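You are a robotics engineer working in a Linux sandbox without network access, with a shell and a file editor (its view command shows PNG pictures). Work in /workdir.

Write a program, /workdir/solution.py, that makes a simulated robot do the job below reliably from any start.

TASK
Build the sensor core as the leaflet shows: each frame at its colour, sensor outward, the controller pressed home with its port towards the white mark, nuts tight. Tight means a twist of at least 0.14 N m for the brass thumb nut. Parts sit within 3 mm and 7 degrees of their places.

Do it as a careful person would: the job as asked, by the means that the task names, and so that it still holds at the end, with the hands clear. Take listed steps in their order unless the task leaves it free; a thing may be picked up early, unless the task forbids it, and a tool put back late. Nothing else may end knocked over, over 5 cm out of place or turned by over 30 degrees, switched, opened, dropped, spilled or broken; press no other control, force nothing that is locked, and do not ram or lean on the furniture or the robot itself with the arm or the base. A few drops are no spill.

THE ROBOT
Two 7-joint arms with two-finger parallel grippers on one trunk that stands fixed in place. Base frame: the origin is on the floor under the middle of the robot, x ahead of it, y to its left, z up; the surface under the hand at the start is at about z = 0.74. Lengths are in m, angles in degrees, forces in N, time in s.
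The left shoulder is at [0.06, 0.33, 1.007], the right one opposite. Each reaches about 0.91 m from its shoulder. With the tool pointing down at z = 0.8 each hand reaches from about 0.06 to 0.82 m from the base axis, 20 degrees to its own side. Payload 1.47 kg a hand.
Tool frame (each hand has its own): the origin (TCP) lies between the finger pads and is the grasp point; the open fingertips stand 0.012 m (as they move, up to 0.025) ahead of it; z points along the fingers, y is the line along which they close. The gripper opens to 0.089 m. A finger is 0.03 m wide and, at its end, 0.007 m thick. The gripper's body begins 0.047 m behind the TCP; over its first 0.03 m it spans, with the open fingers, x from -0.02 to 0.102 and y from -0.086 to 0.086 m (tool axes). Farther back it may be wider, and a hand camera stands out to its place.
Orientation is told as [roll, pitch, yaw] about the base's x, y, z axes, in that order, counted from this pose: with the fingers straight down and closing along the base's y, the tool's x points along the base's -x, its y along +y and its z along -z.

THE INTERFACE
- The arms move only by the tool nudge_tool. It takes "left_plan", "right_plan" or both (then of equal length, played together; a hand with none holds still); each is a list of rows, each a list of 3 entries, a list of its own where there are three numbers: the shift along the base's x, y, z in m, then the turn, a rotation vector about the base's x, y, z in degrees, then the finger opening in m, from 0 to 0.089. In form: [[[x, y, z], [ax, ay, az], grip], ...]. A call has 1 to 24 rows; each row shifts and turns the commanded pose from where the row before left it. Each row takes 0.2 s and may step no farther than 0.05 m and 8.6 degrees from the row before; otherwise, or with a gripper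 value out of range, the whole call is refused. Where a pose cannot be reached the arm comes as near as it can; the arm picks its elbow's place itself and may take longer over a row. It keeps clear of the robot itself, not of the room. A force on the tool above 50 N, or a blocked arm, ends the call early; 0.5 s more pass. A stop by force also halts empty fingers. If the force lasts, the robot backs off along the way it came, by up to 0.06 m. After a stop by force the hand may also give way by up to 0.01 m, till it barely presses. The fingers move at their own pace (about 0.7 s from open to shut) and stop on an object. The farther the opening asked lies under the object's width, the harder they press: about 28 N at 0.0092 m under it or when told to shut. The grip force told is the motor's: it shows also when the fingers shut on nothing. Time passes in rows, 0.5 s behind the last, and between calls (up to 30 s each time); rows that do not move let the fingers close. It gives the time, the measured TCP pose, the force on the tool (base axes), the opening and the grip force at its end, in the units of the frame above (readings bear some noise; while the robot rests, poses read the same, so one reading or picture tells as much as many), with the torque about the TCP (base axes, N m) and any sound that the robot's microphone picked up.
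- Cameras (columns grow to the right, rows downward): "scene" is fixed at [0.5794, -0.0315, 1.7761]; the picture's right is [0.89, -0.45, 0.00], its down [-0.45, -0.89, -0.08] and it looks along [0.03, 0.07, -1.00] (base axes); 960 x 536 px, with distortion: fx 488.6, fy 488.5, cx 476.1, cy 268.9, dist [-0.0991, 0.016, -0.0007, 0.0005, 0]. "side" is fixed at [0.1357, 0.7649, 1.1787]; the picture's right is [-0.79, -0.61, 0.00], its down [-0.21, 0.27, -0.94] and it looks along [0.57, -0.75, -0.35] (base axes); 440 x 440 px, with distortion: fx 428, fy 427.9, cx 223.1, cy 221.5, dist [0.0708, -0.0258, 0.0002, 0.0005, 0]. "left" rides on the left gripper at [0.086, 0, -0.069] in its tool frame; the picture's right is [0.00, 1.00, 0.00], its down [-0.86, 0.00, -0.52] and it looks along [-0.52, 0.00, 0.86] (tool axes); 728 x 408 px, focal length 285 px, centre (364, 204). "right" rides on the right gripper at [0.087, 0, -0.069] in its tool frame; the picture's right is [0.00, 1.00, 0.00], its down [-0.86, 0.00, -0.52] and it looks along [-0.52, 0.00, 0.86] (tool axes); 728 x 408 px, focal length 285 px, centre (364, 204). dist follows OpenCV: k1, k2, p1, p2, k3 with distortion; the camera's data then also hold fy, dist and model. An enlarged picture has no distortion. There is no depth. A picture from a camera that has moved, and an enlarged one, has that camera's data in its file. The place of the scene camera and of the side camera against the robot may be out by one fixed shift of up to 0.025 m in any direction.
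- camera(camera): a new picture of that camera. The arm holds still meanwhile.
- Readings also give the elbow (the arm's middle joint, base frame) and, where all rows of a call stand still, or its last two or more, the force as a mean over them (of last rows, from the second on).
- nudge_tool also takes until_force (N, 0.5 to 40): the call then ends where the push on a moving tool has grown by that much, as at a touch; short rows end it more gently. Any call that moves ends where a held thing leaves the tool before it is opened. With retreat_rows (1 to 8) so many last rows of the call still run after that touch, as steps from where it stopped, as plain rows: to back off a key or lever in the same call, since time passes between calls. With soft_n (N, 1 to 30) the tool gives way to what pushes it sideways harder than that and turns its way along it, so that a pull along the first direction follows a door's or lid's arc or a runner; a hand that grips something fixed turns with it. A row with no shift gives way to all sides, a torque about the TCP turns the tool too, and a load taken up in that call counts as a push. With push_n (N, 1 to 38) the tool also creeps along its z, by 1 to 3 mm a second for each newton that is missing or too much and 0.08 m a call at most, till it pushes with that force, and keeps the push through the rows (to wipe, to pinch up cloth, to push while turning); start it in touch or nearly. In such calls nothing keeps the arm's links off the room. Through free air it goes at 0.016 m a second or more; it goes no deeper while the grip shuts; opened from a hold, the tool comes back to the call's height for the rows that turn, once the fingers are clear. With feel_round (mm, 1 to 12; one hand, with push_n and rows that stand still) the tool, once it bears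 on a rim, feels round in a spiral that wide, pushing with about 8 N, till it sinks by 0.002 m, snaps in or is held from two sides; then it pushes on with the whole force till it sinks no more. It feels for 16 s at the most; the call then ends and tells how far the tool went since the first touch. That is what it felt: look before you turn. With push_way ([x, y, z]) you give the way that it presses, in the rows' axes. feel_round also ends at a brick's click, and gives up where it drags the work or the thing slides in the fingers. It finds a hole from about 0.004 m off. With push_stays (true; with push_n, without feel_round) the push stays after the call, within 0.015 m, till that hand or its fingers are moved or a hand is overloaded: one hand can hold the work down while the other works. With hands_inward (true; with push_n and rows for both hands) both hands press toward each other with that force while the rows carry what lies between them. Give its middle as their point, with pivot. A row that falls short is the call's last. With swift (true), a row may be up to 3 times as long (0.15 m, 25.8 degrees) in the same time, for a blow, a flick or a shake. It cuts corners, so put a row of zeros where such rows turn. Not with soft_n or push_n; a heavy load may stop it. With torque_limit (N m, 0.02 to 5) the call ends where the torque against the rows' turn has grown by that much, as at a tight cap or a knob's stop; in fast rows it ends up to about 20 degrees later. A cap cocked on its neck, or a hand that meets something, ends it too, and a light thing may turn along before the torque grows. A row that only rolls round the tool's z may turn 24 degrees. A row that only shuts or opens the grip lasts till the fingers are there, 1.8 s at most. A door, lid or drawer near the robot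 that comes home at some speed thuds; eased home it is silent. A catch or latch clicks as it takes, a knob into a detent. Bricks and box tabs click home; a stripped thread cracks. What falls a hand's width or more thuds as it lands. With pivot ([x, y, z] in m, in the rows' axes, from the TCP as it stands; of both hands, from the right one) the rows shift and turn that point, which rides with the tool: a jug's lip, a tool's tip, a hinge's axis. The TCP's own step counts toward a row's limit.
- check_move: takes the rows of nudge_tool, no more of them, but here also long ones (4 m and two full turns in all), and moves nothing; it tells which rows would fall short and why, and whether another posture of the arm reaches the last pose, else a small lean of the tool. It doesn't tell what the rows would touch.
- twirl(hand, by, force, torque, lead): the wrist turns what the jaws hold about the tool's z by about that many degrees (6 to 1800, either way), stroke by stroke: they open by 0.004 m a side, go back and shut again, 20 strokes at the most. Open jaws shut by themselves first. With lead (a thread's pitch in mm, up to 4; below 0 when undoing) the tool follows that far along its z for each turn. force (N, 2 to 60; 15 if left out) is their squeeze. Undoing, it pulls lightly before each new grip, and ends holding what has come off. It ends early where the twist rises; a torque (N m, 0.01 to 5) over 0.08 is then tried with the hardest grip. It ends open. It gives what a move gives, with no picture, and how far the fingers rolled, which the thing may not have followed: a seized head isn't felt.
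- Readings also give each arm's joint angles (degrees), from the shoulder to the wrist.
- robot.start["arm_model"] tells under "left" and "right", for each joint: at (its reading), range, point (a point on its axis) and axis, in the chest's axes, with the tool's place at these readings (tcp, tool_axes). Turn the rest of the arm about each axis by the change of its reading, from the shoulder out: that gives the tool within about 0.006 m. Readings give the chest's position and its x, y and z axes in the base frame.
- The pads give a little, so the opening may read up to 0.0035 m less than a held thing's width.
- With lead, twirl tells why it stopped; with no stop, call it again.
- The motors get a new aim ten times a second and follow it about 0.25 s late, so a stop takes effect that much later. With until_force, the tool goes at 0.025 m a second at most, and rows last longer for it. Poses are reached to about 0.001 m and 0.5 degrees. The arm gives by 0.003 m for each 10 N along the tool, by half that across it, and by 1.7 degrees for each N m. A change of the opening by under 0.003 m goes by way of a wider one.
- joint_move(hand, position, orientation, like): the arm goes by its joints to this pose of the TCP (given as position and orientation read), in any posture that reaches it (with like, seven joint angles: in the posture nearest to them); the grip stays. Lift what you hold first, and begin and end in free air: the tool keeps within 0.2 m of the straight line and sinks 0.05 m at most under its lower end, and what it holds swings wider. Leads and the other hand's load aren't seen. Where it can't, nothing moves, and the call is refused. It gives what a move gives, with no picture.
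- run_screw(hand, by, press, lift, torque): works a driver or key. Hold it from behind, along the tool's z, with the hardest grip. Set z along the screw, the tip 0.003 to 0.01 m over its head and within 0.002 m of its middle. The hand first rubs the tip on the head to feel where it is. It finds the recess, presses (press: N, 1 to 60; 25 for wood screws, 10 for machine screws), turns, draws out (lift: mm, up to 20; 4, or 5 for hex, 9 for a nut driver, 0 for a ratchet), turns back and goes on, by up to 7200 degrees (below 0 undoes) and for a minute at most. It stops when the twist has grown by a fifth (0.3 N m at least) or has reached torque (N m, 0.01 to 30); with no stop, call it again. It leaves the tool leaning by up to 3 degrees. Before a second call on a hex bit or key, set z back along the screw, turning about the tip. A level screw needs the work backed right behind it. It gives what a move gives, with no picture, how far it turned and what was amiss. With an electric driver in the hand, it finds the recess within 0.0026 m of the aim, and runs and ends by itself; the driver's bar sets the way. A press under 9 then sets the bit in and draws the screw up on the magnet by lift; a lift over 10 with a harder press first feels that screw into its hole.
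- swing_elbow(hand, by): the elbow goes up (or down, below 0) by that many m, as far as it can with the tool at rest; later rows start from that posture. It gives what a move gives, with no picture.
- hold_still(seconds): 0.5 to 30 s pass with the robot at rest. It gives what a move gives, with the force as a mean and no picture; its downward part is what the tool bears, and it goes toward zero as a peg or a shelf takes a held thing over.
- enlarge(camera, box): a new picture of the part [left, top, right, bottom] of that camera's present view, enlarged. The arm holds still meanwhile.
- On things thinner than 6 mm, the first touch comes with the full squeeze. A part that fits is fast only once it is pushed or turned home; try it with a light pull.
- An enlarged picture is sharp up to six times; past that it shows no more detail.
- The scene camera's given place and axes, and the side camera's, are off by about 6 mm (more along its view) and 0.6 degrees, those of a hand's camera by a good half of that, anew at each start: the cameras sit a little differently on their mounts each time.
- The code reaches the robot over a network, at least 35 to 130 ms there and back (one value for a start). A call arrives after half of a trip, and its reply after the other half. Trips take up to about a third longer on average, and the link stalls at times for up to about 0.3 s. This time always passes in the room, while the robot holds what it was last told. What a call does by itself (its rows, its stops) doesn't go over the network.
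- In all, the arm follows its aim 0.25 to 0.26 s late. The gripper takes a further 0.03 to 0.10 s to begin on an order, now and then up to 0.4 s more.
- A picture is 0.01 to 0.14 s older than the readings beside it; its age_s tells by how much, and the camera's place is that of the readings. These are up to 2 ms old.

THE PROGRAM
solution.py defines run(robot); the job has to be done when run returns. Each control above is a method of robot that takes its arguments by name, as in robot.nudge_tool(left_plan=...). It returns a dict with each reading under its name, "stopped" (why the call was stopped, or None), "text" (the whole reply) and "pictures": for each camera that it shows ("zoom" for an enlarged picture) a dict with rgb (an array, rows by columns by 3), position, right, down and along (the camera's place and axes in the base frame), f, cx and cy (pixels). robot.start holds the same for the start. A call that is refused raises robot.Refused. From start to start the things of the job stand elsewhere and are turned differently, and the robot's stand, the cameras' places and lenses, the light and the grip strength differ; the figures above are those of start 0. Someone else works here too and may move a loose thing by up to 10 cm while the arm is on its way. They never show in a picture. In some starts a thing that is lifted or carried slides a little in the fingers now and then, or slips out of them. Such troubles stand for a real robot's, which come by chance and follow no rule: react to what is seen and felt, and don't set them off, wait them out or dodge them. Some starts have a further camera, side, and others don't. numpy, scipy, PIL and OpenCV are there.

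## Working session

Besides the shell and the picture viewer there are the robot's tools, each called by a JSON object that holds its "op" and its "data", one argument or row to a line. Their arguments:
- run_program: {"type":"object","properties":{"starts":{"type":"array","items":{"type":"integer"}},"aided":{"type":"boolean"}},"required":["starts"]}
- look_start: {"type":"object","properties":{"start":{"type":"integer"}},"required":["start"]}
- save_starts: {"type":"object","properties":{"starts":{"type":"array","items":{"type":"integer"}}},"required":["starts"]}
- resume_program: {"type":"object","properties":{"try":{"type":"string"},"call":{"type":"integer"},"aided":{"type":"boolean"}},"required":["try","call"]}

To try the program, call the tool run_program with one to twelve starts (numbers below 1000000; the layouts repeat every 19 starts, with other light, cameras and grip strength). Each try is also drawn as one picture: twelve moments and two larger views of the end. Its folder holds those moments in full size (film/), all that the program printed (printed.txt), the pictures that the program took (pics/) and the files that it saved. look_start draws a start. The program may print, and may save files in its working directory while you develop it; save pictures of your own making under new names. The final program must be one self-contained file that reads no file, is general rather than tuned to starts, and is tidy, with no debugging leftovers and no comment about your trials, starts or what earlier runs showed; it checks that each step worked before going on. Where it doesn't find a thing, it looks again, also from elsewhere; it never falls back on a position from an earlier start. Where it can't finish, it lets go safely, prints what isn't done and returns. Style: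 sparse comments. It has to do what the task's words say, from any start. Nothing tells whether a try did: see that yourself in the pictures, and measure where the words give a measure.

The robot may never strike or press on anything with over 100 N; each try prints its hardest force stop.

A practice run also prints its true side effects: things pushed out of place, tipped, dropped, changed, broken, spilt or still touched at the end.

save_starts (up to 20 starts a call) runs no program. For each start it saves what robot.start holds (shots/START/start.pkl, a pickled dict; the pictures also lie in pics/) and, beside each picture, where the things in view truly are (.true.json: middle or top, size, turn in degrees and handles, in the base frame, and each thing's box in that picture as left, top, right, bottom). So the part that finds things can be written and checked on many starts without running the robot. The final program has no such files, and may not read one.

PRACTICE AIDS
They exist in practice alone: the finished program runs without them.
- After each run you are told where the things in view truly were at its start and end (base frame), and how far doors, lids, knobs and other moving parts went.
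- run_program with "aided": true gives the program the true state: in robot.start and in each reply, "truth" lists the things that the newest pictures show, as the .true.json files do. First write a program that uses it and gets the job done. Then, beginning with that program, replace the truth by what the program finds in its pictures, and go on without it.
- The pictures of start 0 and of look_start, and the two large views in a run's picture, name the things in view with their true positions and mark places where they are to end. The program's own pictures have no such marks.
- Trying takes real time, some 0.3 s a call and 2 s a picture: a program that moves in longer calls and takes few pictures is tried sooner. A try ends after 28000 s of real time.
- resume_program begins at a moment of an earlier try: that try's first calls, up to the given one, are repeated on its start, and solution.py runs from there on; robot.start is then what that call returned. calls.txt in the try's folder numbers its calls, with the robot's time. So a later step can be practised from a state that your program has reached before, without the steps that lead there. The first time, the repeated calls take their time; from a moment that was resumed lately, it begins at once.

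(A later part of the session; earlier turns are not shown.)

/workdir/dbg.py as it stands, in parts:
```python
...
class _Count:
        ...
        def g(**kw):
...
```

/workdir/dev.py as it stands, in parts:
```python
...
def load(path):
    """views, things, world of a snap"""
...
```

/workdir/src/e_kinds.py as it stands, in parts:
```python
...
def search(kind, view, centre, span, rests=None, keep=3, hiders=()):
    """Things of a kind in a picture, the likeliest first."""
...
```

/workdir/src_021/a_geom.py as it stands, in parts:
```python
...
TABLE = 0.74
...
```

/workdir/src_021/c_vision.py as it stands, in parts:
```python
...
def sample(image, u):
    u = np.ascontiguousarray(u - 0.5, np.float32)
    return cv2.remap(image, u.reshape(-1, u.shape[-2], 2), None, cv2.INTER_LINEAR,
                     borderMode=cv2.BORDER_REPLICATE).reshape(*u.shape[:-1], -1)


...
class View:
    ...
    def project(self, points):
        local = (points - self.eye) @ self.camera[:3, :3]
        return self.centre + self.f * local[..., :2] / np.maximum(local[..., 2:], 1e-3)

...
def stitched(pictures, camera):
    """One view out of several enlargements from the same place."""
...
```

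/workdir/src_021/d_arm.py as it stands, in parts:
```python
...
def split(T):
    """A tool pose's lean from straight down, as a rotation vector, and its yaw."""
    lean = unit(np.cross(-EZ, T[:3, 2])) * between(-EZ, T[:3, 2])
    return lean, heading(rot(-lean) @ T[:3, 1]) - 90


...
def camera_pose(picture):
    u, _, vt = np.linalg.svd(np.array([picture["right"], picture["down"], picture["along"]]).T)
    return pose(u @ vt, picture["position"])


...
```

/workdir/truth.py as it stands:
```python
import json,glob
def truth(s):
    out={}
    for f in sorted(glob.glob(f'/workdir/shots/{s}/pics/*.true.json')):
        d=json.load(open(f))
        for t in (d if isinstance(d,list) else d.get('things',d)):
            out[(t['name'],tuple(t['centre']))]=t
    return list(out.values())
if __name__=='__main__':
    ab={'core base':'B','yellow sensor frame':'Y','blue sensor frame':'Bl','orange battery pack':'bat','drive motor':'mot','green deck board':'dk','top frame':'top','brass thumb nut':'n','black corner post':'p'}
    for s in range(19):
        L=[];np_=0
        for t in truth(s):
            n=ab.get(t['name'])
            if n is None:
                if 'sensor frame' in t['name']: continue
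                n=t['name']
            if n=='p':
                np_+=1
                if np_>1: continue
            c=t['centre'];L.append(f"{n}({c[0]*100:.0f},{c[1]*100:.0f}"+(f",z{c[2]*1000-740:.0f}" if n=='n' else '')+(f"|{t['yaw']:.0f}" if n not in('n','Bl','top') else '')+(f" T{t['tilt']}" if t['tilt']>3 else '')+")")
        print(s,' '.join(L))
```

```bash
cd /workdir && for d in runs/018_start* runs/021_start*; do python3 - $d <<'EOF'
import sys,numpy as np,re
d=sys.argv[1];g={'left':[],'right':[]}
for l in open(d+'/poses.txt'):
    n,k,r,kw=eval(l)
    for h in g:
        if r[h+'_grip_force']>5 and r[h+'_finger_gap']>.003: g[h].append(r[h+'_grip_force'])
tw=[l for l in open(d+'/log.txt') if ' twirl ' in l]
why=[re.sub(r'the twist at the wrist rose to the torque asked for','OK',l.split(') ')[1].split(' ',2)[2].strip()) for l in tw]
print(d[5:],[round(float(np.median(v)),1) for v in g.values() if v],len(tw),[w[:90] for w in why if w])
EOF
done; grep -n "twirl" src_018/h_build.py; grep -n "def tighten" -A26 src_018/h_build.py
```

```text
018_start0 [27.9, 27.9] 13 ['None', 'None', 'OK', 'None', 'None', 'OK', 'None', 'None', 'OK', 'None', 'None', 'None', 'OK']
018_start1 [27.9, 27.9] 13 ['None', 'None', 'OK', 'None', 'None', 'OK', 'None', 'None', 'it turns too hard, or the strokes slip, at about 0.21 N m', 'OK', 'None', 'None', 'OK']
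018_start12 [23.9, 23.9] 12 ['None', 'None', 'OK', 'None', 'None', 'it turns too hard, or the strokes slip, at about 0.17 N m', 'None', 'it turns too hard, or the strokes slip, at about 0.19 N m', 'None', 'None', 'None', 'None']
018_start14 [27.9, 27.9] 12 ['None', 'None', 'OK', 'None', 'None', 'OK', 'None', 'None', 'OK', 'None', 'None', 'OK']
018_start15 [27.9, 27.9] 16 ['None', 'None', 'it turns too hard, or the strokes slip, at about 0.21 N m', 'None', 'OK', 'None', 'None', 'OK', 'None', 'None', 'None', 'None', 'OK', 'None', 'None', 'OK']
018_start16 [19.9] 0 []
018_start2 [27.9, 27.9] 20 ['None', 'None', 'OK', 'None', 'None', 'OK', 'None', 'None', 'None', 'None', 'None', 'None', 'the jaws are shut, and hold nothing', 'None', 'None', 'OK', 'None', 'None', 'None', 'None']
018_start4 [25.9, 25.9] 12 ['None', 'None', 'OK', 'None', 'None', 'OK', 'None', 'None', 'OK', 'None', 'None', 'OK']
018_start6 [27.9, 27.9] 13 ['None', 'None', 'None', 'OK', 'None', 'None', 'OK', 'None', 'None', 'OK', 'None', 'None', 'OK']
018_start7 [28.0, 27.9] 15 ['None', 'None', 'it turns too hard, or the strokes slip, at about 0.21 N m', 'None', 'OK', 'None', 'None', 'OK', 'None', 'None', 'None', 'OK', 'None', 'None', 'OK']
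018_start8 [27.8, 27.9] 12 ['None', 'None', 'OK', 'None', 'None', 'OK', 'None', 'None', 'OK', 'None', 'None', 'OK']
018_start9 [26.9, 26.9] 6 ['None', 'None', 'OK', 'None', 'None', 'it turns too hard, or the strokes slip, at about 0.21 N m']
021_start20 [27.9, 27.9] 14 ['OK', 'OK', 'OK', 'OK']
021_start21 [27.9, 27.9] 20 ['OK']
021_start22 [27.9, 27.9] 12 ['OK', 'OK', 'OK', 'OK']
021_start24 [27.9, 27.9] 0 []
021_start28 [27.8, 27.9] 12 ['OK', 'OK', 'OK', 'OK']
021_start29 [27.9, 27.9] 25 ['OK', 'OK', 'OK']
021_start30 [27.9, 27.8] 0 []
021_start31 [27.9, 27.9] 21 ['OK', 'OK']
021_start32 [23.9, 23.9] 17 ['OK', 'OK', 'OK', 'OK']
021_start35 [23.9, 23.8] 26 []
021_start36 [27.9, 27.9] 12 ['OK', 'OK', 'OK', 'OK']
021_start37 [27.9, 27.9] 12 ['OK', 'OK', 'OK', 'OK']
195:            reply = arm.call("twirl", hand=arm.name, by=by, lead=1, torque=TIGHT)
196:            note("twirl", arm.T, arm.wrist(arm.T), reply.get("fingers rolled"), reply["stopped"])  #dbg
191:    def tighten(self, arm, step):
192-        """Turns the nut in the fingers down its rod till it is tight."""
193-        nut, arm.load = arm.load, None
194-        for by in (900, 900, 720, 540):
195-            reply = arm.call("twirl", hand=arm.name, by=by, lead=1, torque=TIGHT)
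196-            note("twirl", arm.T, arm.wrist(arm.T), reply.get("fingers rolled"), reply["stopped"])  #dbg
197-            if reply["stopped"]:
198-                break
199-        nut.T, arm.aim = self.home(step), arm.T
200-        self.withdraw(arm, 0.034)
201-        if "torque asked for" not in (reply["stopped"] or ""):
202-            raise Trouble("the nut is not tight")
203-
204-    def insert(self, arm, step, seat):
205-        thing, entry = arm.load, step.entry * MM
206-        goal = self.home(step, seat) @ inv(arm.held)
207-        foot = apply(arm.held, (0, -0.03, 0) if thing.kind in FRAMES.values() else STILL)
208-        arm.steer(*arm.miss(lifted(goal, entry + 0.003), foot), foot, 4, until_force=6)
209-        arm.settle(lifted(goal, entry + 0.002), foot)
210-        self.check_hold(arm)
211-        tare = arm.force
212-        if thing.kind is CONTROLLER:
213-            self.plug(arm, goal, foot, entry)
214-        elif thing.kind is NUT:
215-            self.feel_in(arm, goal, foot, entry, 0.002)
216-            self.start_nut(arm, goal, foot, entry, tare)
217-            return self.tighten(arm, step)
```

```bash
cd /workdir && for d in runs/021_start*; do grep -H "slipped" -B6 $d/log.txt | grep "gripped\|lifted\|TROUBLE\|in hand\|stop\|SOUND" | sed 's/runs.021_//; s/.log.txt//' | cut -c1-190; done
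```

```text
start20-256 #135 gripped 34.7 [-0.60 -0.70 -0.50]
start20-258 #136 lifted 34.7 [-0.10 0.10 -1.4]
start20-260 #138 SOUND heard: thud [stopped text time chest position chest axes heard stopped (right hand) pictures]
start20-260 #138 SOUND stopped (right hand): the held thing left the tool; the commanded pose is now the measured one [stopped text time chest position chest axes heard stopped (right hand) 
start20-263 #138 short [-17.5 -15.4 -102.2] [-0.17 0.39 -23.7] [28.5 23.1 0.10 97.5 0.10 59.2 38.5] 242 0.478 stopped (right hand): the held thing left the tool; the commanded pose is now th
start20:263 #138 TROUBLE the motor slipped out of the fingers
start20-462 #231 gripped 29.2 [0.30 0.10 0.70]
start20-464 #232 lifted 29.2 [-0.20 -0.40 -0.60]
start20-465 #234 SOUND stopped (right hand): the held thing left the tool; the commanded pose is now the measured one [stopped text time chest position chest axes stopped (right hand) pictur
start20-467 #234 short [-81.6 82.0 -68.7] [-0.27 -0.08 -11.2] [16.3 25.1 2.6 94.9 -0.80 60.0 -48.1] 154 0.471 stopped (right hand): the held thing left the tool; the commanded pose is now th
start20:467 #234 TROUBLE the deck slipped out of the fingers
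start20-1270 #794 gripped 21.4 [-0.10 -0.80 0.00]
start20-1272 #795 lifted 21.4 [0.40 -0.30 0.20]
start20-1272 #796 SOUND stopped in row 6 (right hand): the held thing left the tool; the commanded pose is now the measured one [stopped text time chest position chest axes stopped in row 6 
start20-1274 #796 stop right stopped in row 6 (right hand): the held thing left the tool; the commanded pose is now the measured one [0.50 -0.50 0.10]
start20:1274 #796 TROUBLE the nut slipped out of the fingers
start21-171 #90 gripped 28.1 [0.90 0.50 -0.40]
start21-173 #91 lifted 28.1 [-0.20 0.20 -1.2]
start21:175 #92 TROUBLE the battery slipped out of the fingers
start21-515 #263 gripped 34.9 [0.10 0.60 0.00]
start21-516 #264 lifted 34.9 [0.90 0.60 0.40]
start21-516 #265 SOUND stopped in row 6 (left hand): the held thing left the tool; the commanded pose is now the measured one [stopped text time chest position chest axes stopped in row 6 (l
start21-519 #265 stop left stopped in row 6 (left hand): the held thing left the tool; the commanded pose is now the measured one [0.00 -0.70 -0.30]
start21:519 #265 TROUBLE the motor slipped out of the fingers
start21-726 #399 gripped 29.5 [0.40 -0.20 0.70]
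start21-728 #400 lifted 29.5 [0.10 -0.10 0.10]
start21-735 #403 SOUND heard: thud [stopped text time chest position chest axes heard stopped in row 8 (left hand) pictures]
start21-735 #403 SOUND stopped in row 8 (left hand): the held thing left the tool; the commanded pose is now the measured one [stopped text time chest position chest axes heard stopped in ro
start21-738 #403 stop left stopped in row 8 (left hand): the held thing left the tool; the commanded pose is now the measured one [0.10 0.70 -0.40]
start21-738 #403 short [-0.36 0.26 -51.8] [0.21 -0.07 -0.08] [45.9 35.8 4.4 88.3 6.7 61.4 -126.3] 59.7 0.541 stopped in row 8 (left hand): the held thing left the tool; the commanded pose is
start21:738 #403 TROUBLE the controller slipped out of the fingers
start24-959 #663 gripped 8.2 [-0.70 0.20 -0.60]
start24-959 #664 SOUND stopped in row 6 (left hand): the held thing left the tool; the commanded pose is now the measured one [stopped text time chest position chest axes stopped in row 6 (l
start24-961 #664 stop left stopped in row 6 (left hand): the held thing left the tool; the commanded pose is now the measured one [-0.40 0.40 0.20]
start24-961 #664 lifted 0 [-0.40 0.40 0.20]
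start24:961 #664 TROUBLE the yellow frame slipped out of the fingers
start28-1804 #906 gripped 21.6 [0.90 -0.20 -0.70]
start28-1806 #907 lifted 21.6 [-0.30 -0.30 -0.50]
start28-1812 #910 SOUND heard: thud [stopped text time chest position chest axes heard stopped in row 5 (right hand) pictures]
start28-1812 #910 SOUND stopped in row 5 (right hand): the held thing left the tool; the commanded pose is now the measured one [stopped text time chest position chest axes heard stopped in 
start28-1814 #910 stop right stopped in row 5 (right hand): the held thing left the tool; the commanded pose is now the measured one [-0.70 -1.2 -0.60]
start28-1814 #910 short [0.08 -0.32 -93.9] [0.18 0.10 0.21] [23.5 8.2 3.3 122.6 5.7 49.6 -95.6] 89.7 0.404 stopped in row 5 (right hand): the held thing left the tool; the commanded pose is 
start28:1814 #910 TROUBLE the nut slipped out of the fingers
start30-316 #203 gripped 29.2 [0.20 -0.20 -0.60]
start30-318 #204 lifted 29.2 [1.1 -0.80 0.10]
start30-320 #206 SOUND stopped (right hand): the held thing left the tool; the commanded pose is now the measured one [stopped text time chest position chest axes stopped (right hand) pictur
start30-322 #206 short [-1.9 -0.16 -61.5] [0.28 0.15 0.73] [46.0 15.8 0.70 108.6 -0.40 55.5 -52.4] 127 0.461 stopped (right hand): the held thing left the tool; the commanded pose is now the
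start30:322 #206 TROUBLE the controller slipped out of the fingers
start31-429 #252 gripped 29.3 [-0.10 -0.60 0.00]
start31-431 #253 lifted 29.3 [0.80 -0.90 0.50]
start31-432 #255 SOUND heard: thud [stopped text time chest position chest axes heard stopped (left hand) pictures]
start31-432 #255 SOUND stopped (left hand): the held thing left the tool; the commanded pose is now the measured one [stopped text time chest position chest axes heard stopped (left hand) pi
start31-437 #255 short [-0.56 0.66 -62.0] [0.20 -0.04 0.72] [30.0 11.1 -0.40 114.9 0.20 53.9 106.7] 287 0.437 stopped (left hand): the held thing left the tool; the commanded pose is now the
start31:437 #255 TROUBLE the controller slipped out of the fingers
start31-544 #311 gripped 29.2 [0.50 0.10 0.00]
start31-546 #312 lifted 29.2 [0.70 -0.40 -0.10]
start31-551 #315 SOUND heard: thud [stopped text time chest position chest axes heard stopped in row 5 (left hand) pictures]
start31-551 #315 SOUND stopped in row 5 (left hand): the held thing left the tool; the commanded pose is now the measured one [stopped text time chest position chest axes heard stopped in ro
start31-553 #315 stop left stopped in row 5 (left hand): the held thing left the tool; the commanded pose is now the measured one [-0.70 0.50 -0.30]
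start31-553 #315 short [0.54 0.14 -78.8] [0.15 -0.14 -0.08] [37.8 25.9 3.7 100.3 4.4 54.1 -94.2] 89.8 0.498 stopped in row 5 (left hand): the held thing left the tool; the commanded pose is 
start31:553 #315 TROUBLE the controller slipped out of the fingers
start31-628 #358 gripped 29.2 [-0.30 -0.50 0.70]
start31-630 #359 lifted 29.2 [0.30 -0.90 0.90]
start31-633 #361 SOUND heard: thud [stopped text time chest position chest axes heard stopped (right hand) pictures]
start31-633 #361 SOUND stopped (right hand): the held thing left the tool; the commanded pose is now the measured one [stopped text time chest position chest axes heard stopped (right hand) 
start31-634 #361 short [-2.3 2.0 -114.6] [-5.6 -1.7 100.6] [30.0 9.8 2.7 116.7 0.00 53.6 -19.5] 60.3 0.412 stopped (right hand): the held thing left the tool; the commanded pose is now the m
start31:634 #361 TROUBLE the controller slipped out of the fingers
start32-798 #553 gripped 1.8 [-0.90 0.90 0.40]
start32-799 #554 lifted 0.2 [-0.10 0.40 0.30]
start32:799 #554 TROUBLE the red frame slipped out of the fingers
start35-208 #118 gripped 34.7 [0.30 0.20 2.1]
start35-210 #119 lifted 34.7 [-0.30 -0.50 -1.2]
start35-210 #120 SOUND stopped in row 6 (right hand): the held thing left the tool; the commanded pose is now the measured one [stopped text time chest position chest axes stopped in row 6 (
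start35-212 #120 stop right stopped in row 6 (right hand): the held thing left the tool; the commanded pose is now the measured one [0.00 0.60 -0.20]
start35:212 #120 TROUBLE the motor slipped out of the fingers
start35-246 #137 gripped 34.7 [0.50 0.50 0.70]
start35-248 #138 lifted 34.7 [0.10 0.30 -0.50]
start35-250 #140 SOUND heard: thud [stopped text time chest position chest axes heard stopped (right hand) pictures]
start35-250 #140 SOUND stopped (right hand): the held thing left the tool; the commanded pose is now the measured one [stopped text time chest position chest axes heard stopped (right hand) 
start35-253 #140 short [-28.5 3.6 -104.0] [-0.02 0.28 -13.9] [31.0 13.1 -2.0 111.5 0.50 55.1 62.2] 258 0.424 stopped (right hand): the held thing left the tool; the commanded pose is now the
start35:253 #140 TROUBLE the motor slipped out of the fingers
start36-163 #91 gripped 28.1 [1.00 0.80 -0.20]
start36-164 #92 lifted 0 [0.10 -0.60 0.30]
start36:164 #92 TROUBLE the battery slipped out of the fingers
```

```bash
cd /workdir && python3 - <<'EOF'
import glob,re,numpy as np
for run in ('018','021'):
  for d in sorted(glob.glob(f'runs/{run}_start*')):
    out=[];name=''
    for l in open(d+'/log.txt'):
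        if '==== step' in l: name=l.split('step ')[1].strip()
        m=re.search(r'in hand ([\d.]+) \[(.*?)\] \[(.*?)\]',l)
        if m:
            s=np.array(m[2].split(),float);r=np.array(m[3].split(),float)
            if np.abs(s).max()>1.8 or np.abs(r).max()>5: out.append(f"{name[:4]}{s.round(1).tolist()}r{r[1]:.0f}")
        if 'slipped' in l: out.append('**'+name[:4])
    print(d[5:],' '.join(out).replace(', ',','))
EOF
```

```text
018_start0 **post post[5.1,-0.4,7.8]r-0 blue[-1.9,-0.3,-1.7]r-0 blue[-0.8,-0.1,1.9]r1 blue[2.5,0.3,2.1]r-0 blue[-2.5,-0.2,-2.0]r0 **nut
018_start1 batt[1.0,-0.1,3.3]r-1 **post gree[0.4,-0.4,2.0]r0 nut[-2.4,-0.1,2.8]r-1
018_start12 **nut
018_start14 
018_start15 nut[-2.4,-0.0,2.2]r-0
018_start16 red [2.0,-0.1,-0.4]r0
018_start2 moto[-2.3,-0.2,1.7]r-1 nut[-5.3,0.0,4.8]r-4 nut[0.0,-0.0,-0.1]r6 nut[-0.6,0.0,0.5]r8
018_start4 
018_start6 post[-0.3,-0.3,6.2]r0
018_start7 
018_start8 nut[-0.3,0.2,3.3]r1 **nut
018_start9 **nut
021_start20 **moto **deck post[1.4,-0.0,-2.0]r-2 **nut nut[-1.5,-0.0,2.0]r-0
021_start21 **batt moto[-0.4,-0.2,9.7]r-1 **moto **cont
021_start22 post[0.1,0.1,5.4]r-1
021_start24 gree[2.3,-0.1,-1.6]r-0 **yell
021_start28 deck[-0.3,0.0,2.9]r0 post[1.6,0.3,5.5]r-1 post[-1.8,-0.2,2.3]r1 red [0.6,0.2,2.3]r-0 **nut
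021_start29 
021_start30 **cont
021_start31 **cont **cont **cont nut[-1.5,-0.2,1.9]r0
021_start32 **red  top [-0.2,0.1,2.0]r0
021_start35 **moto **moto cont[-2.4,-0.3,1.4]r-0
021_start36 **batt blue[-1.1,-0.2,-2.1]r-1 nut[-2.6,-0.1,2.2]r1
021_start37 
```

```bash
cd /workdir && awk '/==== step yellow/{f=1} f' runs/021_start24/log.txt | grep -v "feel\|  slide" | cut -c1-230 | head -70
```

```text
868 #614 [real 1382 cpu 88] ==== step yellow frame
880 #618   snap k062_wide
883 #621 located <yellow frame (449.2,420.8,785.7|20.7 t91.2) s0.81> 0.7 from [<yellow frame (449.2,420.1,785.6|21.2 t88.9) s0.70>] was <yellow frame (449.4,421.1,785.6|-159.0 t88.9) s0.60>
883 #621   snap k063_close
883 #621   off [21.2 239.8 -4.2] 134 180
883 #621 grasp left 442 36 w8.3 (474.5,459.5,797.8|110.6 t144.0)
900 #625 before pick 0.739 [0.50 -0.82 0.00]
900 #625   snap k064_pick
914 #637 at grasp [0.00 -0.00 0.01] [-0.03 0.09 -0.13] [0.40 0.00 0.20]
915 #638 gripped 0 [0.60 -1.00 -0.10]
915 #638 TROUBLE the fingers did not close on the yellow frame
926 #645   snap k065_wide
930 #648 located <yellow frame (449.2,419.9,785.6|20.7 t92.4) s0.81> 0.72 from [<yellow frame (449.1,419.6,785.7|20.9 t91.2) s0.77>] was <yellow frame (449.7,420.0,785.7|20.4 t91.2) s0.81>
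930 #648   snap k066_close
930 #648   off [21.1 238.9 -4.3] 134 180
930 #648 grasp left 439 36 w8.3 (474.5,458.6,797.8|110.6 t144.0)
945 #652 before pick 0.735 [0.60 -0.77 0.00]
945 #652   snap k067_pick
958 #662 at grasp [-0.00 0.00 0.01] [-0.07 0.19 0.18] [-0.20 0.10 0.00]
959 #663 gripped 8.2 [-0.70 0.20 -0.60]
959 #664 SOUND stopped in row 6 (left hand): the held thing left the tool; the commanded pose is now the measured one [stopped text time chest position chest axes stopped in row 6 (left hand) pictures]
961 #664 stop left stopped in row 6 (left hand): the held thing left the tool; the commanded pose is now the measured one [-0.40 0.40 0.20]
961 #664 lifted 0 [-0.40 0.40 0.20]
961 #664 TROUBLE the yellow frame slipped out of the fingers
972 #671   snap k068_wide
976 #674 located <yellow frame (450.6,423.7,781.0|-160.3 t91.2) s0.68> 0.52 from [<yellow frame (450.5,424.0,781.6|-160.6 t92.4) s0.78>] was <yellow frame (450.1,419.4,781.6|-159.6 t92.4) s1.00>
976 #674   snap k069_close
976 #674   off [22.5 242.7 -8.9] 135 -1.23
976 #674 grasp left 462 36 w8.3 (406.0,436.8,792.5|-71.0 t144.0)
992 #678 before pick 0.516 [-0.03 -0.43 -0.00]
992 #678   snap k070_pick
1005 #688 at grasp [0.00 -0.00 0.01] [-0.16 -0.12 0.03] [-1.1 1.3 5.7]
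1006 #689 gripped 0.1 [-0.90 0.30 0.60]
1006 #689 TROUBLE the fingers did not close on the yellow frame
1015 #696   snap k071_wide
1018 #699 located <yellow frame (455.4,424.3,780.9|18.1 t88.6) s0.63> 0.51 from [<yellow frame (456.4,426.6,781.0|17.3 t91.2) s0.80>] was <yellow frame (450.5,423.3,781.0|19.8 t91.2) s0.68>
1018 #699   snap k072_close
1018 #699   off [27.3 243.3 -9.0] 136 180
1018 #699 grasp left 461 36 w8.3 (499.3,409.9,793.1|-71.7 t144.0)
1030 #703 before pick 0.27 [-1.2 1.3 0.00]
1030 #703   snap k073_pick
1030 #703 TROUBLE the yellow frame is no longer where it was
1038 #709   snap k074_wide
1042 #712 located <yellow frame (453.6,420.4,785.6|19.0 t89.9) s0.79> 0.69 from [<yellow frame (455.6,424.9,780.9|18.2 t88.6) s0.77>] was <yellow frame (455.4,424.3,780.9|18.1 t88.6) s0.63>
1042 #712   snap k075_close
1042 #712   off [25.5 239.4 -4.3] 135 180
1042 #712 grasp left 458 45 w8.3 (427.7,381.0,793.2|109.0 t135.0)
1055 #716 before pick 0.853 [0.82 -0.17 0.00]
1055 #716   snap k076_pick
1066 #724 at grasp [-0.00 0.00 0.00] [-0.24 0.07 -0.08] [-1.00 1.4 2.5]
1068 #725 gripped 0 [0.10 -0.80 2.5]
1068 #725 TROUBLE the fingers did not close on the yellow frame
1080 #732   snap k077_wide
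1084 #735 located <yellow frame (446.0,419.8,785.6|21.1 t87.2) s0.81> 0.7 from [<yellow frame (446.6,422.3,785.6|20.8 t90.0) s0.76>] was <yellow frame (454.4,420.3,785.6|19.0 t90.0) s0.79>
1084 #735   snap k078_close
1084 #735   off [17.9 238.8 -4.2] 133 180
1084 #735 grasp left 439 36 w8.3 (420.9,380.8,797.6|-68.9 t144.0)
1099 #739 before pick 0.814 [0.61 0.15 0.00]
1099 #739   snap k079_pick
1113 #751 at grasp [0.00 -0.00 0.01] [0.25 -0.09 -0.13] [-0.30 0.70 -0.10]
1113 #752 SOUND stopped in row 1 (left hand): the held thing left the tool; the commanded pose is now the measured one [stopped text time chest position chest axes stopped in row 1 (left hand) pictures]
1115 #752 stop left stopped in row 1 (left hand): the held thing left the tool; the commanded pose is now the measured one [-0.60 0.80 -0.50]
1115 #752 gripped 0 [-0.60 0.80 -0.50]
1115 #752 TROUBLE the fingers did not close on the yellow frame
1125 #759   snap k080_wide
1128 #762 located <yellow frame (443.9,421.4,785.7|-159.1 t87.3) s0.80> 0.69 from [<yellow frame (444.0,421.9,785.6|-159.1 t87.2) s0.79>] was <yellow frame (446.6,419.9,785.6|-159.2 t87.2) s0.81>
1128 #762   snap k081_close
1128 #762   off [15.8 240.4 -4.2] 133 -0.0967
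1128 #762 grasp left 439 36 w8.3 (418.7,382.5,797.7|-69.0 t144.0)
1140 #766 before pick 0.814 [0.31 0.11 0.00]
```

```bash
cd /workdir && awk '/==== step controller/{f=1} f' runs/021_start30/log.txt | grep -v "feel\|  slide" | cut -c1-250 | head -60; echo; awk '/==== step controller/{f=1} /==== step post/{f=0} f' runs/021_start21/log.txt | grep -v "feel\|  slide\|peck\|plug\|press" | cut -c1-250 | head -60
```

```text
290 #187 [real 500 cpu 54] ==== step controller
299 #191   snap k021_wide
303 #194 located <controller (650.1,-104.3,739.9|-170.5 t0.6) s0.84> 0.83 from [<controller (650.2,-104.3,740.0|-170.5) s0.78>] was <controller (650.1,-104.3,740.0|-170.5) s0.64>
303 #194   snap k022_close
303 #194   off [226.3 -161.3 -44.0] 0.113 -90.4
303 #194 grasp right 10 0 w29.1 (650.2,-104.3,769.7|9.5 t180.0)
307 #198 before pick 0.782 [0.08 0.44 0.00]
307 #198   snap k023_pick
315 #202 at grasp [-0.00 0.00 -0.00] [-0.13 0.18 0.03] [-0.60 0.90 -0.70]
316 #203 gripped 29.2 [0.20 -0.20 -0.60]
318 #204 lifted 29.2 [1.1 -0.80 0.10]
320 #206 SOUND stopped (right hand): the held thing left the tool; the commanded pose is now the measured one [stopped text time chest position chest axes stopped (right hand) pictures]
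322 #206 short [-1.9 -0.16 -61.5] [0.28 0.15 0.73] [46.0 15.8 0.70 108.6 -0.40 55.5 -52.4] 127 0.461 stopped (right hand): the held thing left the tool; the commanded pose is now the measured one
322 #206 TROUBLE the controller slipped out of the fingers
331 #212   snap k024_wide
338 #219 noticed <controller (488.4,244.3,753.7|-24.8 t80.0) s0.66>
349 #222   snap k026_wide
361 #226 noticed <controller (533.8,-208.6,752.7|-26.1 t180.0) s0.62>
372 #229   snap k027_wide
383 #232 located <controller (535.8,-169.5,738.5|69.2 t1.8) s0.22> 0.1 from [<controller (534.2,-172.1,740.0|69.4) s0.39> <controller (550.7,-145.2,753.7|-30.7 t80.0) s0.34>] was <controller (533.8,-208.6,752.7|-26.1 t180.0) s0.62>
383 #232   snap k028_close
393 #235 noticed <controller (543.1,-184.6,753.7|18.3 t80.0) s0.65>
402 #238   snap k029_wide
414 #241 located <controller (483.2,-263.8,777.7|-86.0 t80.1) s0.29> 0.22 from [<controller (486.5,-297.3,753.7|-73.7 t80.0) s0.42>] was <controller (543.1,-184.6,753.7|18.3 t80.0) s0.65>
414 #241   snap k030_close
422 #244 located <controller (529.8,-214.4,737.3|-113.8 t49.3) s0.46> 0.5 from [<controller (524.2,-222.0,740.0|-135.9) s0.36>] was <controller (543.1,-184.6,753.7|18.3 t80.0) s0.65>
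422 #244   snap k031_close
431 #247 located <controller (539.1,-161.0,800.1|-2.4 t78.1) s0.31> 0.18 from [<controller (558.8,-171.5,753.7|13.0 t80.0) s0.34>] was <controller (543.1,-184.6,753.7|18.3 t80.0) s0.65>
431 #247   snap k032_close
431 #247   off [101.3 -271.8 -48.9] 49.2 -33.8
431 #247 TROUBLE the controller cannot be gripped where it lies
445 #253   snap k033_wide
457 #256 located <controller (495.2,-293.1,735.8|-111.6 t95.6) s0.00> 0.46 from [<controller (487.5,-295.0,753.7|-73.3 t80.0) s0.31> <controller (485.3,-265.4,753.7|-79.3 t80.0) s0.30>] was <controller (529.8,-214.4,737.3|-113.8 t49.3) s0.60>
457 #256   snap k034_close
466 #263 noticed <controller (497.8,289.5,753.7|-25.5 t80.0) s0.66>
478 #266   snap k036_wide
491 #270 noticed <controller (561.6,-218.3,752.7|145.8 t180.0) s0.59>
501 #273   snap k037_wide
510 #274 posture [7.1 -0.27 -0.30 123.2 -2.8 60.3 -36.3] [19.7 -0.10 -12.9 122.9 -2.7 60.6 -36.2]
511 #276 located <controller (478.8,-302.4,751.0|-83.0 t127.6) s0.00> 0.2 from [<controller (484.6,-296.2,753.7|-84.3 t80.0) s0.42>] was <controller (561.6,-218.3,752.7|145.8 t180.0) s0.59>
511 #276   snap k038_close
520 #279 noticed <controller (541.5,-185.1,753.7|-160.4 t80.0) s0.68>
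530 #282   snap k039_wide
544 #286 noticed <controller (507.3,262.3,753.7|170.3 t80.0) s0.57>
555 #289   snap k040_wide
567 #292 noticed <controller (531.2,318.1,753.7|-178.8 t80.0) s0.74>
578 #295   snap k041_wide
589 #298 located <controller (491.5,271.6,749.3|-11.3 t80.5) s0.00> 0.67 from [<controller (482.9,272.5,753.7|-11.2 t80.0) s0.62>] was <controller (531.2,318.1,753.7|-178.8 t80.0) s0.74>
589 #298   snap k042_close
596 #302 noticed <controller (505.8,-225.1,753.7|73.2 t80.0) s0.52>
607 #305   snap k043_wide
628 #312 noticed <controller (698.7,175.3,753.7|152.5 t80.0) s0.53>
637 #315   snap k044_wide
642 #318 located <controller (708.2,192.8,720.4|164.5 t76.2) s0.32> 0.39 from [<controller (696.3,180.7,753.7|153.4 t80.0) s0.56>] was <controller (698.7,175.3,753.7|152.5 t80.0) s0.53>
642 #318   snap k045_close
650 #321 noticed <controller (511.1,367.6,753.7|-27.9 t80.0) s0.64>
658 #324   snap k046_wide
667 #327 located <controller (499.3,314.8,752.8|167.8 t78.5) s0.55> 0.44 from [<controller (497.2,315.1,753.7|-8.6 t80.0) s0.59>] was <controller (511.1,367.6,753.7|-27.9 t80.0) s0.64>
667 #327   snap k047_close
670 #330 located <controller (472.6,330.5,739.2|-100.6 t80.8) s0.53> 0.43 from [<controller (470.1,330.8,753.7|-101.3 t80.0) s0.26>] was <controller (511.1,367.6,753.7|-27.9 t80.0) s0.64>

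688 #382 [real 1013 cpu 111] ==== step controller
697 #386   snap k041_wide
704 #389 located <controller (715.0,-9.9,740.2|129.2 t0.5) s0.72> 0.74 from [<controller (715.1,-10.0,740.0|129.2) s0.67>] was <controller (714.9,-10.0,740.0|129.1) s0.67>
704 #389   snap k042_close
704 #389   off [191.7 -79.8 -43.6] 0.136 -163
704 #389 grasp left 124 10 w29.1 (712.7,-7.1,769.7|-50.8 t170.0)
717 #394 before pick 0.826 [-0.18 0.19 0.00]
717 #394   snap k043_pick
725 #398 at grasp [0.00 0.00 -0.00] [-0.14 0.01 0.13] [0.20 -0.70 -0.30]
726 #399 gripped 29.5 [0.40 -0.20 0.70]
728 #400 lifted 29.5 [0.10 -0.10 0.10]
735 #403 SOUND heard: thud [stopped text time chest position chest axes heard stopped in row 8 (left hand) pictures]
735 #403 SOUND stopped in row 8 (left hand): the held thing left the tool; the commanded pose is now the measured one [stopped text time chest position chest axes heard stopped in row 8 (left hand) pictures]
738 #403 stop left stopped in row 8 (left hand): the held thing left the tool; the commanded pose is now the measured one [0.10 0.70 -0.40]
738 #403 short [-0.36 0.26 -51.8] [0.21 -0.07 -0.08] [45.9 35.8 4.4 88.3 6.7 61.4 -126.3] 59.7 0.541 stopped in row 8 (left hand): the held thing left the tool; the commanded pose is now the measured one
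738 #403 TROUBLE the controller slipped out of the fingers
748 #410   snap k044_wide
760 #413 located <controller (649.7,-184.6,752.6|93.0 t78.6) s0.48> 0.55 from [<controller (631.4,-161.3,753.7|-37.6 t80.0) s0.73> <controller (609.4,-174.2,753.7|-49.0 t80.0) s0.53> <controller (640.5,-175.1,753.7|91.4 t80.0) s0.49>] was <controller
760 #413   snap k045_close
765 #416 located <controller (620.3,-104.4,765.5|-34.6 t87.7) s0.49> 0.36 from [<controller (623.2,-119.6,740.0|67.0) s0.36> <controller (610.1,-114.8,753.7|137.5 t80.0) s0.32> <controller (622.9,-106.6,753.7|-32.2 t80.0) s0.28>] was <controller (567
765 #416   snap k046_close
765 #416   off [120.4 -254.9 -36.2] 78.5 161
765 #416 TROUBLE the controller cannot be gripped where it lies
782 #422   snap k047_wide
792 #425 located <controller (604.0,-179.5,788.8|-59.5 t89.0) s0.47> 0.31 from [<controller (627.2,-169.3,740.0|-113.3) s0.38> <controller (616.2,-189.9,753.7|-62.5 t80.0) s0.28>] was <controller (649.7,-184.6,752.6|93.0 t78.6) s0.60>
792 #425   snap k048_close
792 #425   off [86.5 -246.5 -1.3] 89.2 8.54
792 #425 TROUBLE the controller cannot be gripped where it lies
808 #431   snap k049_wide
818 #434 located <controller (611.3,-180.8,753.4|141.1 t74.6) s0.23> 0.38 from [<controller (624.6,-169.8,740.0|67.7) s0.49> <controller (599.3,-166.3,753.7|119.5 t80.0) s0.31> <controller (604.7,-168.5,753.7|-63.5 t80.0) s0.29>] was <controller (604
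818 #434   snap k050_close
826 #437 located <controller (628.7,-272.9,740.5|104.5 t103.7) s0.10> 0.11 from [<controller (622.3,-254.6,753.7|-50.1 t80.0) s0.40>] was <controller (604.0,-179.5,788.8|-59.5 t89.0) s0.60>
826 #437   snap k051_close
834 #440 located <controller (603.6,-217.4,752.0|119.8 t81.6) s0.30> 0.34 from [<controller (600.2,-211.5,753.7|117.6 t80.0) s0.30>] was <controller (604.0,-179.5,788.8|-59.5 t89.0) s0.60>
834 #440   snap k052_close
842 #447 noticed <controller (415.0,-138.1,740.0|-0.9) s0.73>
853 #450   snap k054_wide
858 #453 located <controller (417.3,-133.5,740.3|-1.1 t0.4) s0.77> 0.81 from [<controller (417.5,-133.7,740.0|-0.9) s0.70>] was <controller (415.0,-138.1,740.0|-0.9) s0.73>
858 #453   snap k055_close
858 #453   off [-105.6 -203.5 -43.5] 0.136 66.9
858 #453 grasp right 8 0 w29.1 (417.3,-133.5,770.1|178.9 t180.0)
864 #457 before pick 0.874 [-0.03 -0.08 0.00]
864 #457   snap k056_pick
872 #461 at grasp [0.00 0.00 0.00] [0.10 0.10 -0.01] [0.20 -0.10 -0.90]
873 #462 gripped 29.2 [-0.10 -0.50 1.1]
875 #463 lifted 29.2 [1.1 -0.20 -0.40]
890 #472 core 0.7 (523.1,70.7,740.0|-67.9) [0.06 0.05 -0.00]
890 #472 in hand 0.6 [0.00 -0.04 0.15] [-0.17 0.16 -0.19]
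890 #472   snap k057_held
907 #491 SOUND heard: snap [stopped text time chest position chest axes heard pictures]
916 #500 core 0.69 (523.0,70.6,740.0|-67.9) [-0.09 -0.08 -0.00]
916 #500 confirm 0.71 (523.3,70.7,783.8|-68.1 t0.3)
916 #500   snap k058_confirm
916 #500   off [0.40 0.48 -0.04] 0.4 -0.148
916 #500   off [0.40 0.48 -0.04] 0.4 -0.148
920 #504 core 0.7 (523.0,70.6,740.0|-67.9) [-0.00 0.01 -0.00]
920 #504 confirm 0.7 (523.3,70.7,783.8|-68.2 t0.3)
920 #504   snap k059_confirm
920 #504   off [0.42 0.45 -0.03] 0.391 -0.154
```

```bash
cd /workdir && ls runs/021_start30/*overview* && cat > t39.py <<'EOF'
from dev import *
import sys
d=sys.argv[1]
fs=sorted(glob.glob(d+'/k*_overview.pkl'))
vs=[]
for f in fs[:2]:
    tiles=pickle.load(open(f,'rb'))['tiles'];vs.append(stitched(tiles,camera_pose(tiles[0])))
print([v.rgb.shape for v in vs])
def plan(v,step=.001):
    x,y=np.meshgrid(np.arange(.25,.9,step),np.arange(.58,-.55,-step))
    return sample(v.rgb,v.project(np.stack([x,y,np.full_like(x,TABLE+.005)],-1)))
a,b=[plan(v) for v in vs]
cv2.imwrite('v/a.jpg',cv2.resize(np.hstack([a,b])[...,::-1],None,fx=.75,fy=.75,interpolation=cv2.INTER_AREA))
EOF
python3 t39.py runs/021_start30
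```

```text
runs/021_start30/k001_overview.pkl
runs/021_start30/k025_overview.pkl
runs/021_start30/k035_overview.pkl
runs/021_start30/k053_overview.pkl
runs/021_start30/k065_overview.pkl
[(1055, 1624, 3), (1075, 1646, 3)]
```

View /workdir/v/a.jpg

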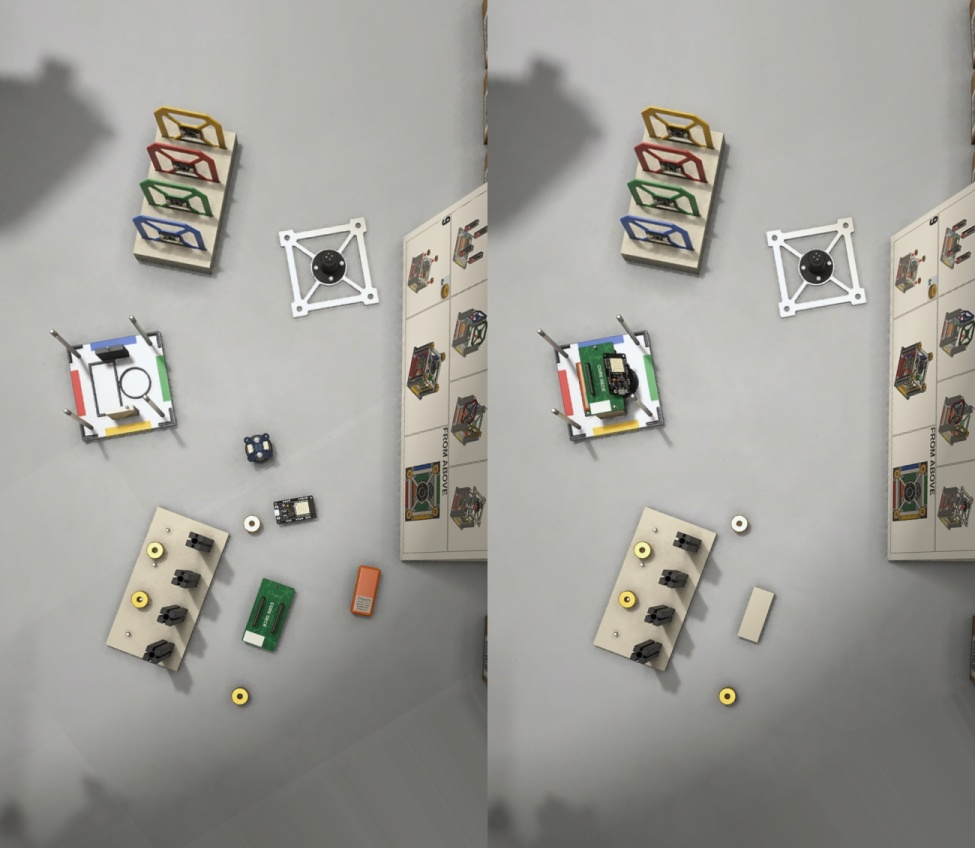

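```bash
cd /workdir && cat fake.py | head -120; grep -n "core to\|calibrated\|grasp.*w2 \|frames \[" runs/021_start24/log.txt | cut -c1-300; grep -n "red frame slipped" -B12 -A14 runs/021_start32/log.txt | grep -v snap | cut -c1-200
```

```text
import sys,dev
from dev import *
from dev import _f
G=dev.__dict__
LOG=[]
G['note']=lambda *w: LOG.append(' '.join(map(_f,w)))
G['keep']=lambda *a,**k: None
K={k.name:k for k in [BASE,BATTERY,MOTOR,DECK,CONTROLLER,POSTS,TOP,NUT,STAND,RACK,*FRAMES.values()]}
class Fake:
    class Refused(Exception): pass
    def __init__(s,n):
        s.start=pickle.load(open(f'shots/{n}/start.pkl','rb'));s.t=0;s.calls=0;s.minroom=1;s.j7=0;s.sag=0;s.swings=0;s.near=9
    def put(s,a,T,q):
        r=a.readings;r[a.name+'_position']=T[:3,3];r[a.name+'_orientation']=Rotation.from_matrix(T[:3,:3]@DOWN).as_euler('xyz',degrees=True);r[a.name+'_joint angles']=q
        r[a.name+'_ft_force']=[0,0,0]
    def check(s,a,q):
        if a.side<0 and s.swings>6: s.minroom=min(s.minroom,a.elbow_room(q))
        s.j7=max(s.j7,abs(q[6]))
    def joint_move(s,hand,position,orientation,like):
        a=s.b.arms[hand=='right'];q0=a.read('joint angles');q=np.array(like);s.calls+=1;s.swings+=1
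        T=pose(Rotation.from_euler('xyz',orientation,degrees=True).as_matrix()@DOWN,position)
        s.t+=.8+max(np.abs(q-q0).max()/50,norm(T[:3,3]-a.T[:3,3])/.25)
        o=s.b.other(a)
        for x in np.linspace(q0,q,12):
            s.check(a,x);P=a.linkage.forward(x)[0];s.sag=max(s.sag,s.b.above_all(a,P)[2,3]-P[2,3])
            s.near=min(s.near,np.linalg.norm(footprint(P)[:,None]-footprint(o.T),axis=-1).min())
        s.put(a,T,q);return dict(stopped=None)
    def nudge_tool(s,left_plan=None,right_plan=None,until_force=None):
        a=s.b.arms[left_plan is None];T=a.aim;q=a.read('joint angles');s.calls+=1;s.t+=.6
        for sh,tu,g in left_plan or right_plan:
            T=pose(rot(tu)@T[:3,:3],T[:3,3]+sh);s.t+=max(.2,norm(sh)/.025 if until_force else 0)
            for _ in range(3):
                P,pts,ax=a.linkage.forward(q);e=np.r_[T[:3,3]-P[:3,3],np.radians(rotvec(T[:3,:3]@P[:3,:3].T))]
                J=np.c_[np.cross(ax,P[:3,3]-pts),ax].T;q=q+np.degrees(J.T@np.linalg.solve(J@J.T+1e-5*np.eye(6),e))
            s.check(a,q)
        a.readings[a.name+'_finger_gap']=g if g>0 else s.width
        s.put(a,T,q);return dict(stopped=None)
    def twirl(s,**k): s.t+=160;return dict(stopped='torque asked for')
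Arm.view=lambda s,p=None,*h:(setattr(s.robot,'t',s.robot.t+.7),View(s.lens,np.eye(4)))[1]
G['fit']=lambda shape,T,*a,**k:(.9,T)
G['refined']=lambda kind,T,*a,**k:Thing(kind,T,.8)
G['search']=lambda *a,**k:[]
G['sweep']=lambda shape,poses,*a,**k:[(1,poses[len(poses)//2])]
G['tint']=lambda *a,**k:.8
G['agreement']=lambda *a,**k:.8
G['calibrate']=lambda shape,T,v:(np.eye(4),T)
G['judged']=lambda kind,T,*a,**k:Thing(kind,T,.8)
G['resolved']=lambda g,*a:(1,g)
G['oriented']=lambda t,*a:t
G['faced']=lambda k,T,*a:T
G['judged']=lambda kind,T,*a,**k:Thing(kind,T,.8,edges=.8)
class B(Builder):
    def survey(s):
        for a in s.arms: s.park(a)
        s.things=[Thing(K[n],T,.8,True) for n,T in s.world];s.core=s.loose(BASE)[0];s.core.seated=True
    def sort_frames(s):
        m=np.mean([t.middle for t in s.things if t.kind in FRAMES.values()],0)
        for w in ((45,60),(110,90,300)): s.look(s.nearest(m),m,w,.34,36)
    def pick(s,thing,grasp):
        s.robot.width=grasp.pinch.width*MM;super().pick(thing,grasp)
        T=grasp.arm.T;s.picks.append(f"{thing.kind.name[:3]}:{grasp.arm.name[0]}"+(f"{grasp.cost:.0f}" if grasp.cost else ''))
    def lower(s,arm,goal):
        t=arm.load;super().lower(arm,goal);s.picks[-1]+='*'
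        rest=min(t.kind.stable,key=lambda r:t.kind.tipped(t.T,r));up=t.T[:3,:3]@rest[2,:3];s.picks[-1]+=f"({lean_of(goal):.0f},{t.kind.tipped(t.T,rest):.0f})"
        if t.kind is NUT and abs(rest[2,2])<.1: up=unit(EZ-t.T[:3,2]*t.T[2,2])
        t.T=turned(t.T,unit(np.cross(up,EZ))*between(up,EZ),t.middle);t.T=lifted(t.T,TABLE-t.corners[:,2].min())
    def insert(s,arm,step,seat):
        arm.move(s.home(step,seat)@inv(arm.held),step=.005);s.robot.t+=12
        if step.kind is NUT: return s.tighten(arm,step,[(1800,15)])
        s.release(arm)
    def press(s,arm,home): s.robot.t+=20
def simulate(n,world=None,steps=None):
    r=Fake(n);b=B(r);r.b=b;b.world=world or W[n];b.picks=[];LOG.clear();t0=time.time()
    try:
        b.prepare()
        for st in steps or STEPS:
            if st.kind is NUT and not b.loose(NUT): break
            b.persist(b.attempt,st,tries=5)
        b.finish()
    except Lost as e: print('LOST',e,st.kind.name if 'st' in dir() else '')
    print(n,f"t={r.t:.0f} calls={r.calls} swings={r.swings} room={r.minroom*1e3:.0f} j7={r.j7:.0f} sag={r.sag*1e3:.0f} near={r.near:.2f} cpu={time.time()-t0:.0f}",' '.join(b.picks),flush=True)
    return b
W=pickle.load(open('worlds.pkl','rb'))
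for n in (1,6,8,9,14,15): W[n]=W[n][:-1]
if __name__=='__main__':
    for n in map(int,sys.argv[1:]): simulate(n)
14:59 #30 calibrated left (-1.5,3.8,1.9|0.0 t0.2) (407.7,136.3,740.0|64.8) [0.86 0.82 0.83 0.82 0.85 0.79]
17:71 #36 frames [<blue frame (496.4,297.3,785.9|-159.4 t88.7) s0.60> <green frame (480.8,338.8,786.2|-159.3 t88.2) s0.60> <red frame (465.1,379.9,785.8|-159.2 t88.4) s0.60> <yellow frame (449.4,421.1,785.6|-159.0 t88.9) s0.60>] [[0.00 0.00 0.48 0.00] [0.00 0.36 0.00 0.00] [0.00 0.03 0.00 0.53] [0.5
19:71 #36 core to [0 None]
21:100 #59 calibrated right (-1.0,-1.1,4.8|0.2 t0.3) (407.7,136.3,740.0|64.8) [0.82 0.72 0.83 0.80 0.81 0.76]
297:680 #468 grasp left 1 0 w2 (496.4,296.7,838.0|20.7 t178.8)
328:744 #514 grasp left 3 0 w2 (480.4,338.9,838.1|20.7 t180.0)
359:808 #562 grasp left 3 0 w2 (465.0,379.0,838.0|20.7 t178.8)
351-774 #539   off [0.50 -0.71 -0.03] 0.33 0.14
352-774 #539 [real 1259 cpu 86] ==== step red frame
354-788 #546 located <red frame (500.7,320.4,785.7|5.6 t91.0) s0.81> 0.67 from [<red frame (500.9,320.2,785.5|5.5 t88.6) s0.74>] was <red frame (501.0,320.5,785.5|-174.0 t88.6) s0.60>
356-788 #546   off [15.5 235.9 -4.2] 168 180
357-788 #546 grasp left 5 0 w2 (500.7,320.4,838.0|5.6 t180.0)
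358-792 #550 before pick 0.492 [0.07 -0.70 0.00]
360-797 #552 at grasp [-0.00 -0.00 0.00] [-0.08 -0.21 0.03] [0.40 0.80 0.20]
361-798 #553 gripped 1.8 [-0.90 0.90 0.40]
362-799 #554 lifted 0.2 [-0.10 0.40 0.30]
363:799 #554 TROUBLE the red frame slipped out of the fingers
365-812 #563 located <red frame (501.1,320.0,785.6|5.7 t91.3) s0.82> 0.69 from [<red frame (504.2,323.8,781.5|4.7 t90.0) s0.78>] was <red frame (501.1,319.8,781.5|5.8 t90.0) s1.00>
367-812 #563   off [15.9 235.5 -4.4] 168 180
368-812 #563 grasp left 30 0 w2 (501.1,318.8,837.9|5.7 t178.7)
369-818 #567 before pick 0.644 [-0.06 -0.20 -0.00]
371-822 #569 at grasp [0.00 0.00 -0.00] [0.12 0.01 0.19] [0.20 0.40 -1.00]
372-823 #570 gripped 2 [1.00 -0.40 0.20]
373-825 #571 lifted 2 [-0.10 0.00 -0.20]
374-830 #573 posture [30.1 4.6 0.05 112.3 0.02 63.2 -132.2] [21.0 4.7 9.5 112.0 -1.1 63.4 -131.3]
375-840 #579 core 0.58 (499.8,38.1,740.0|-162.4) [0.03 -0.04 -0.00]
376-840 #579 in hand 0.77 [0.57 0.17 1.1] [0.24 0.42 -0.26]
```

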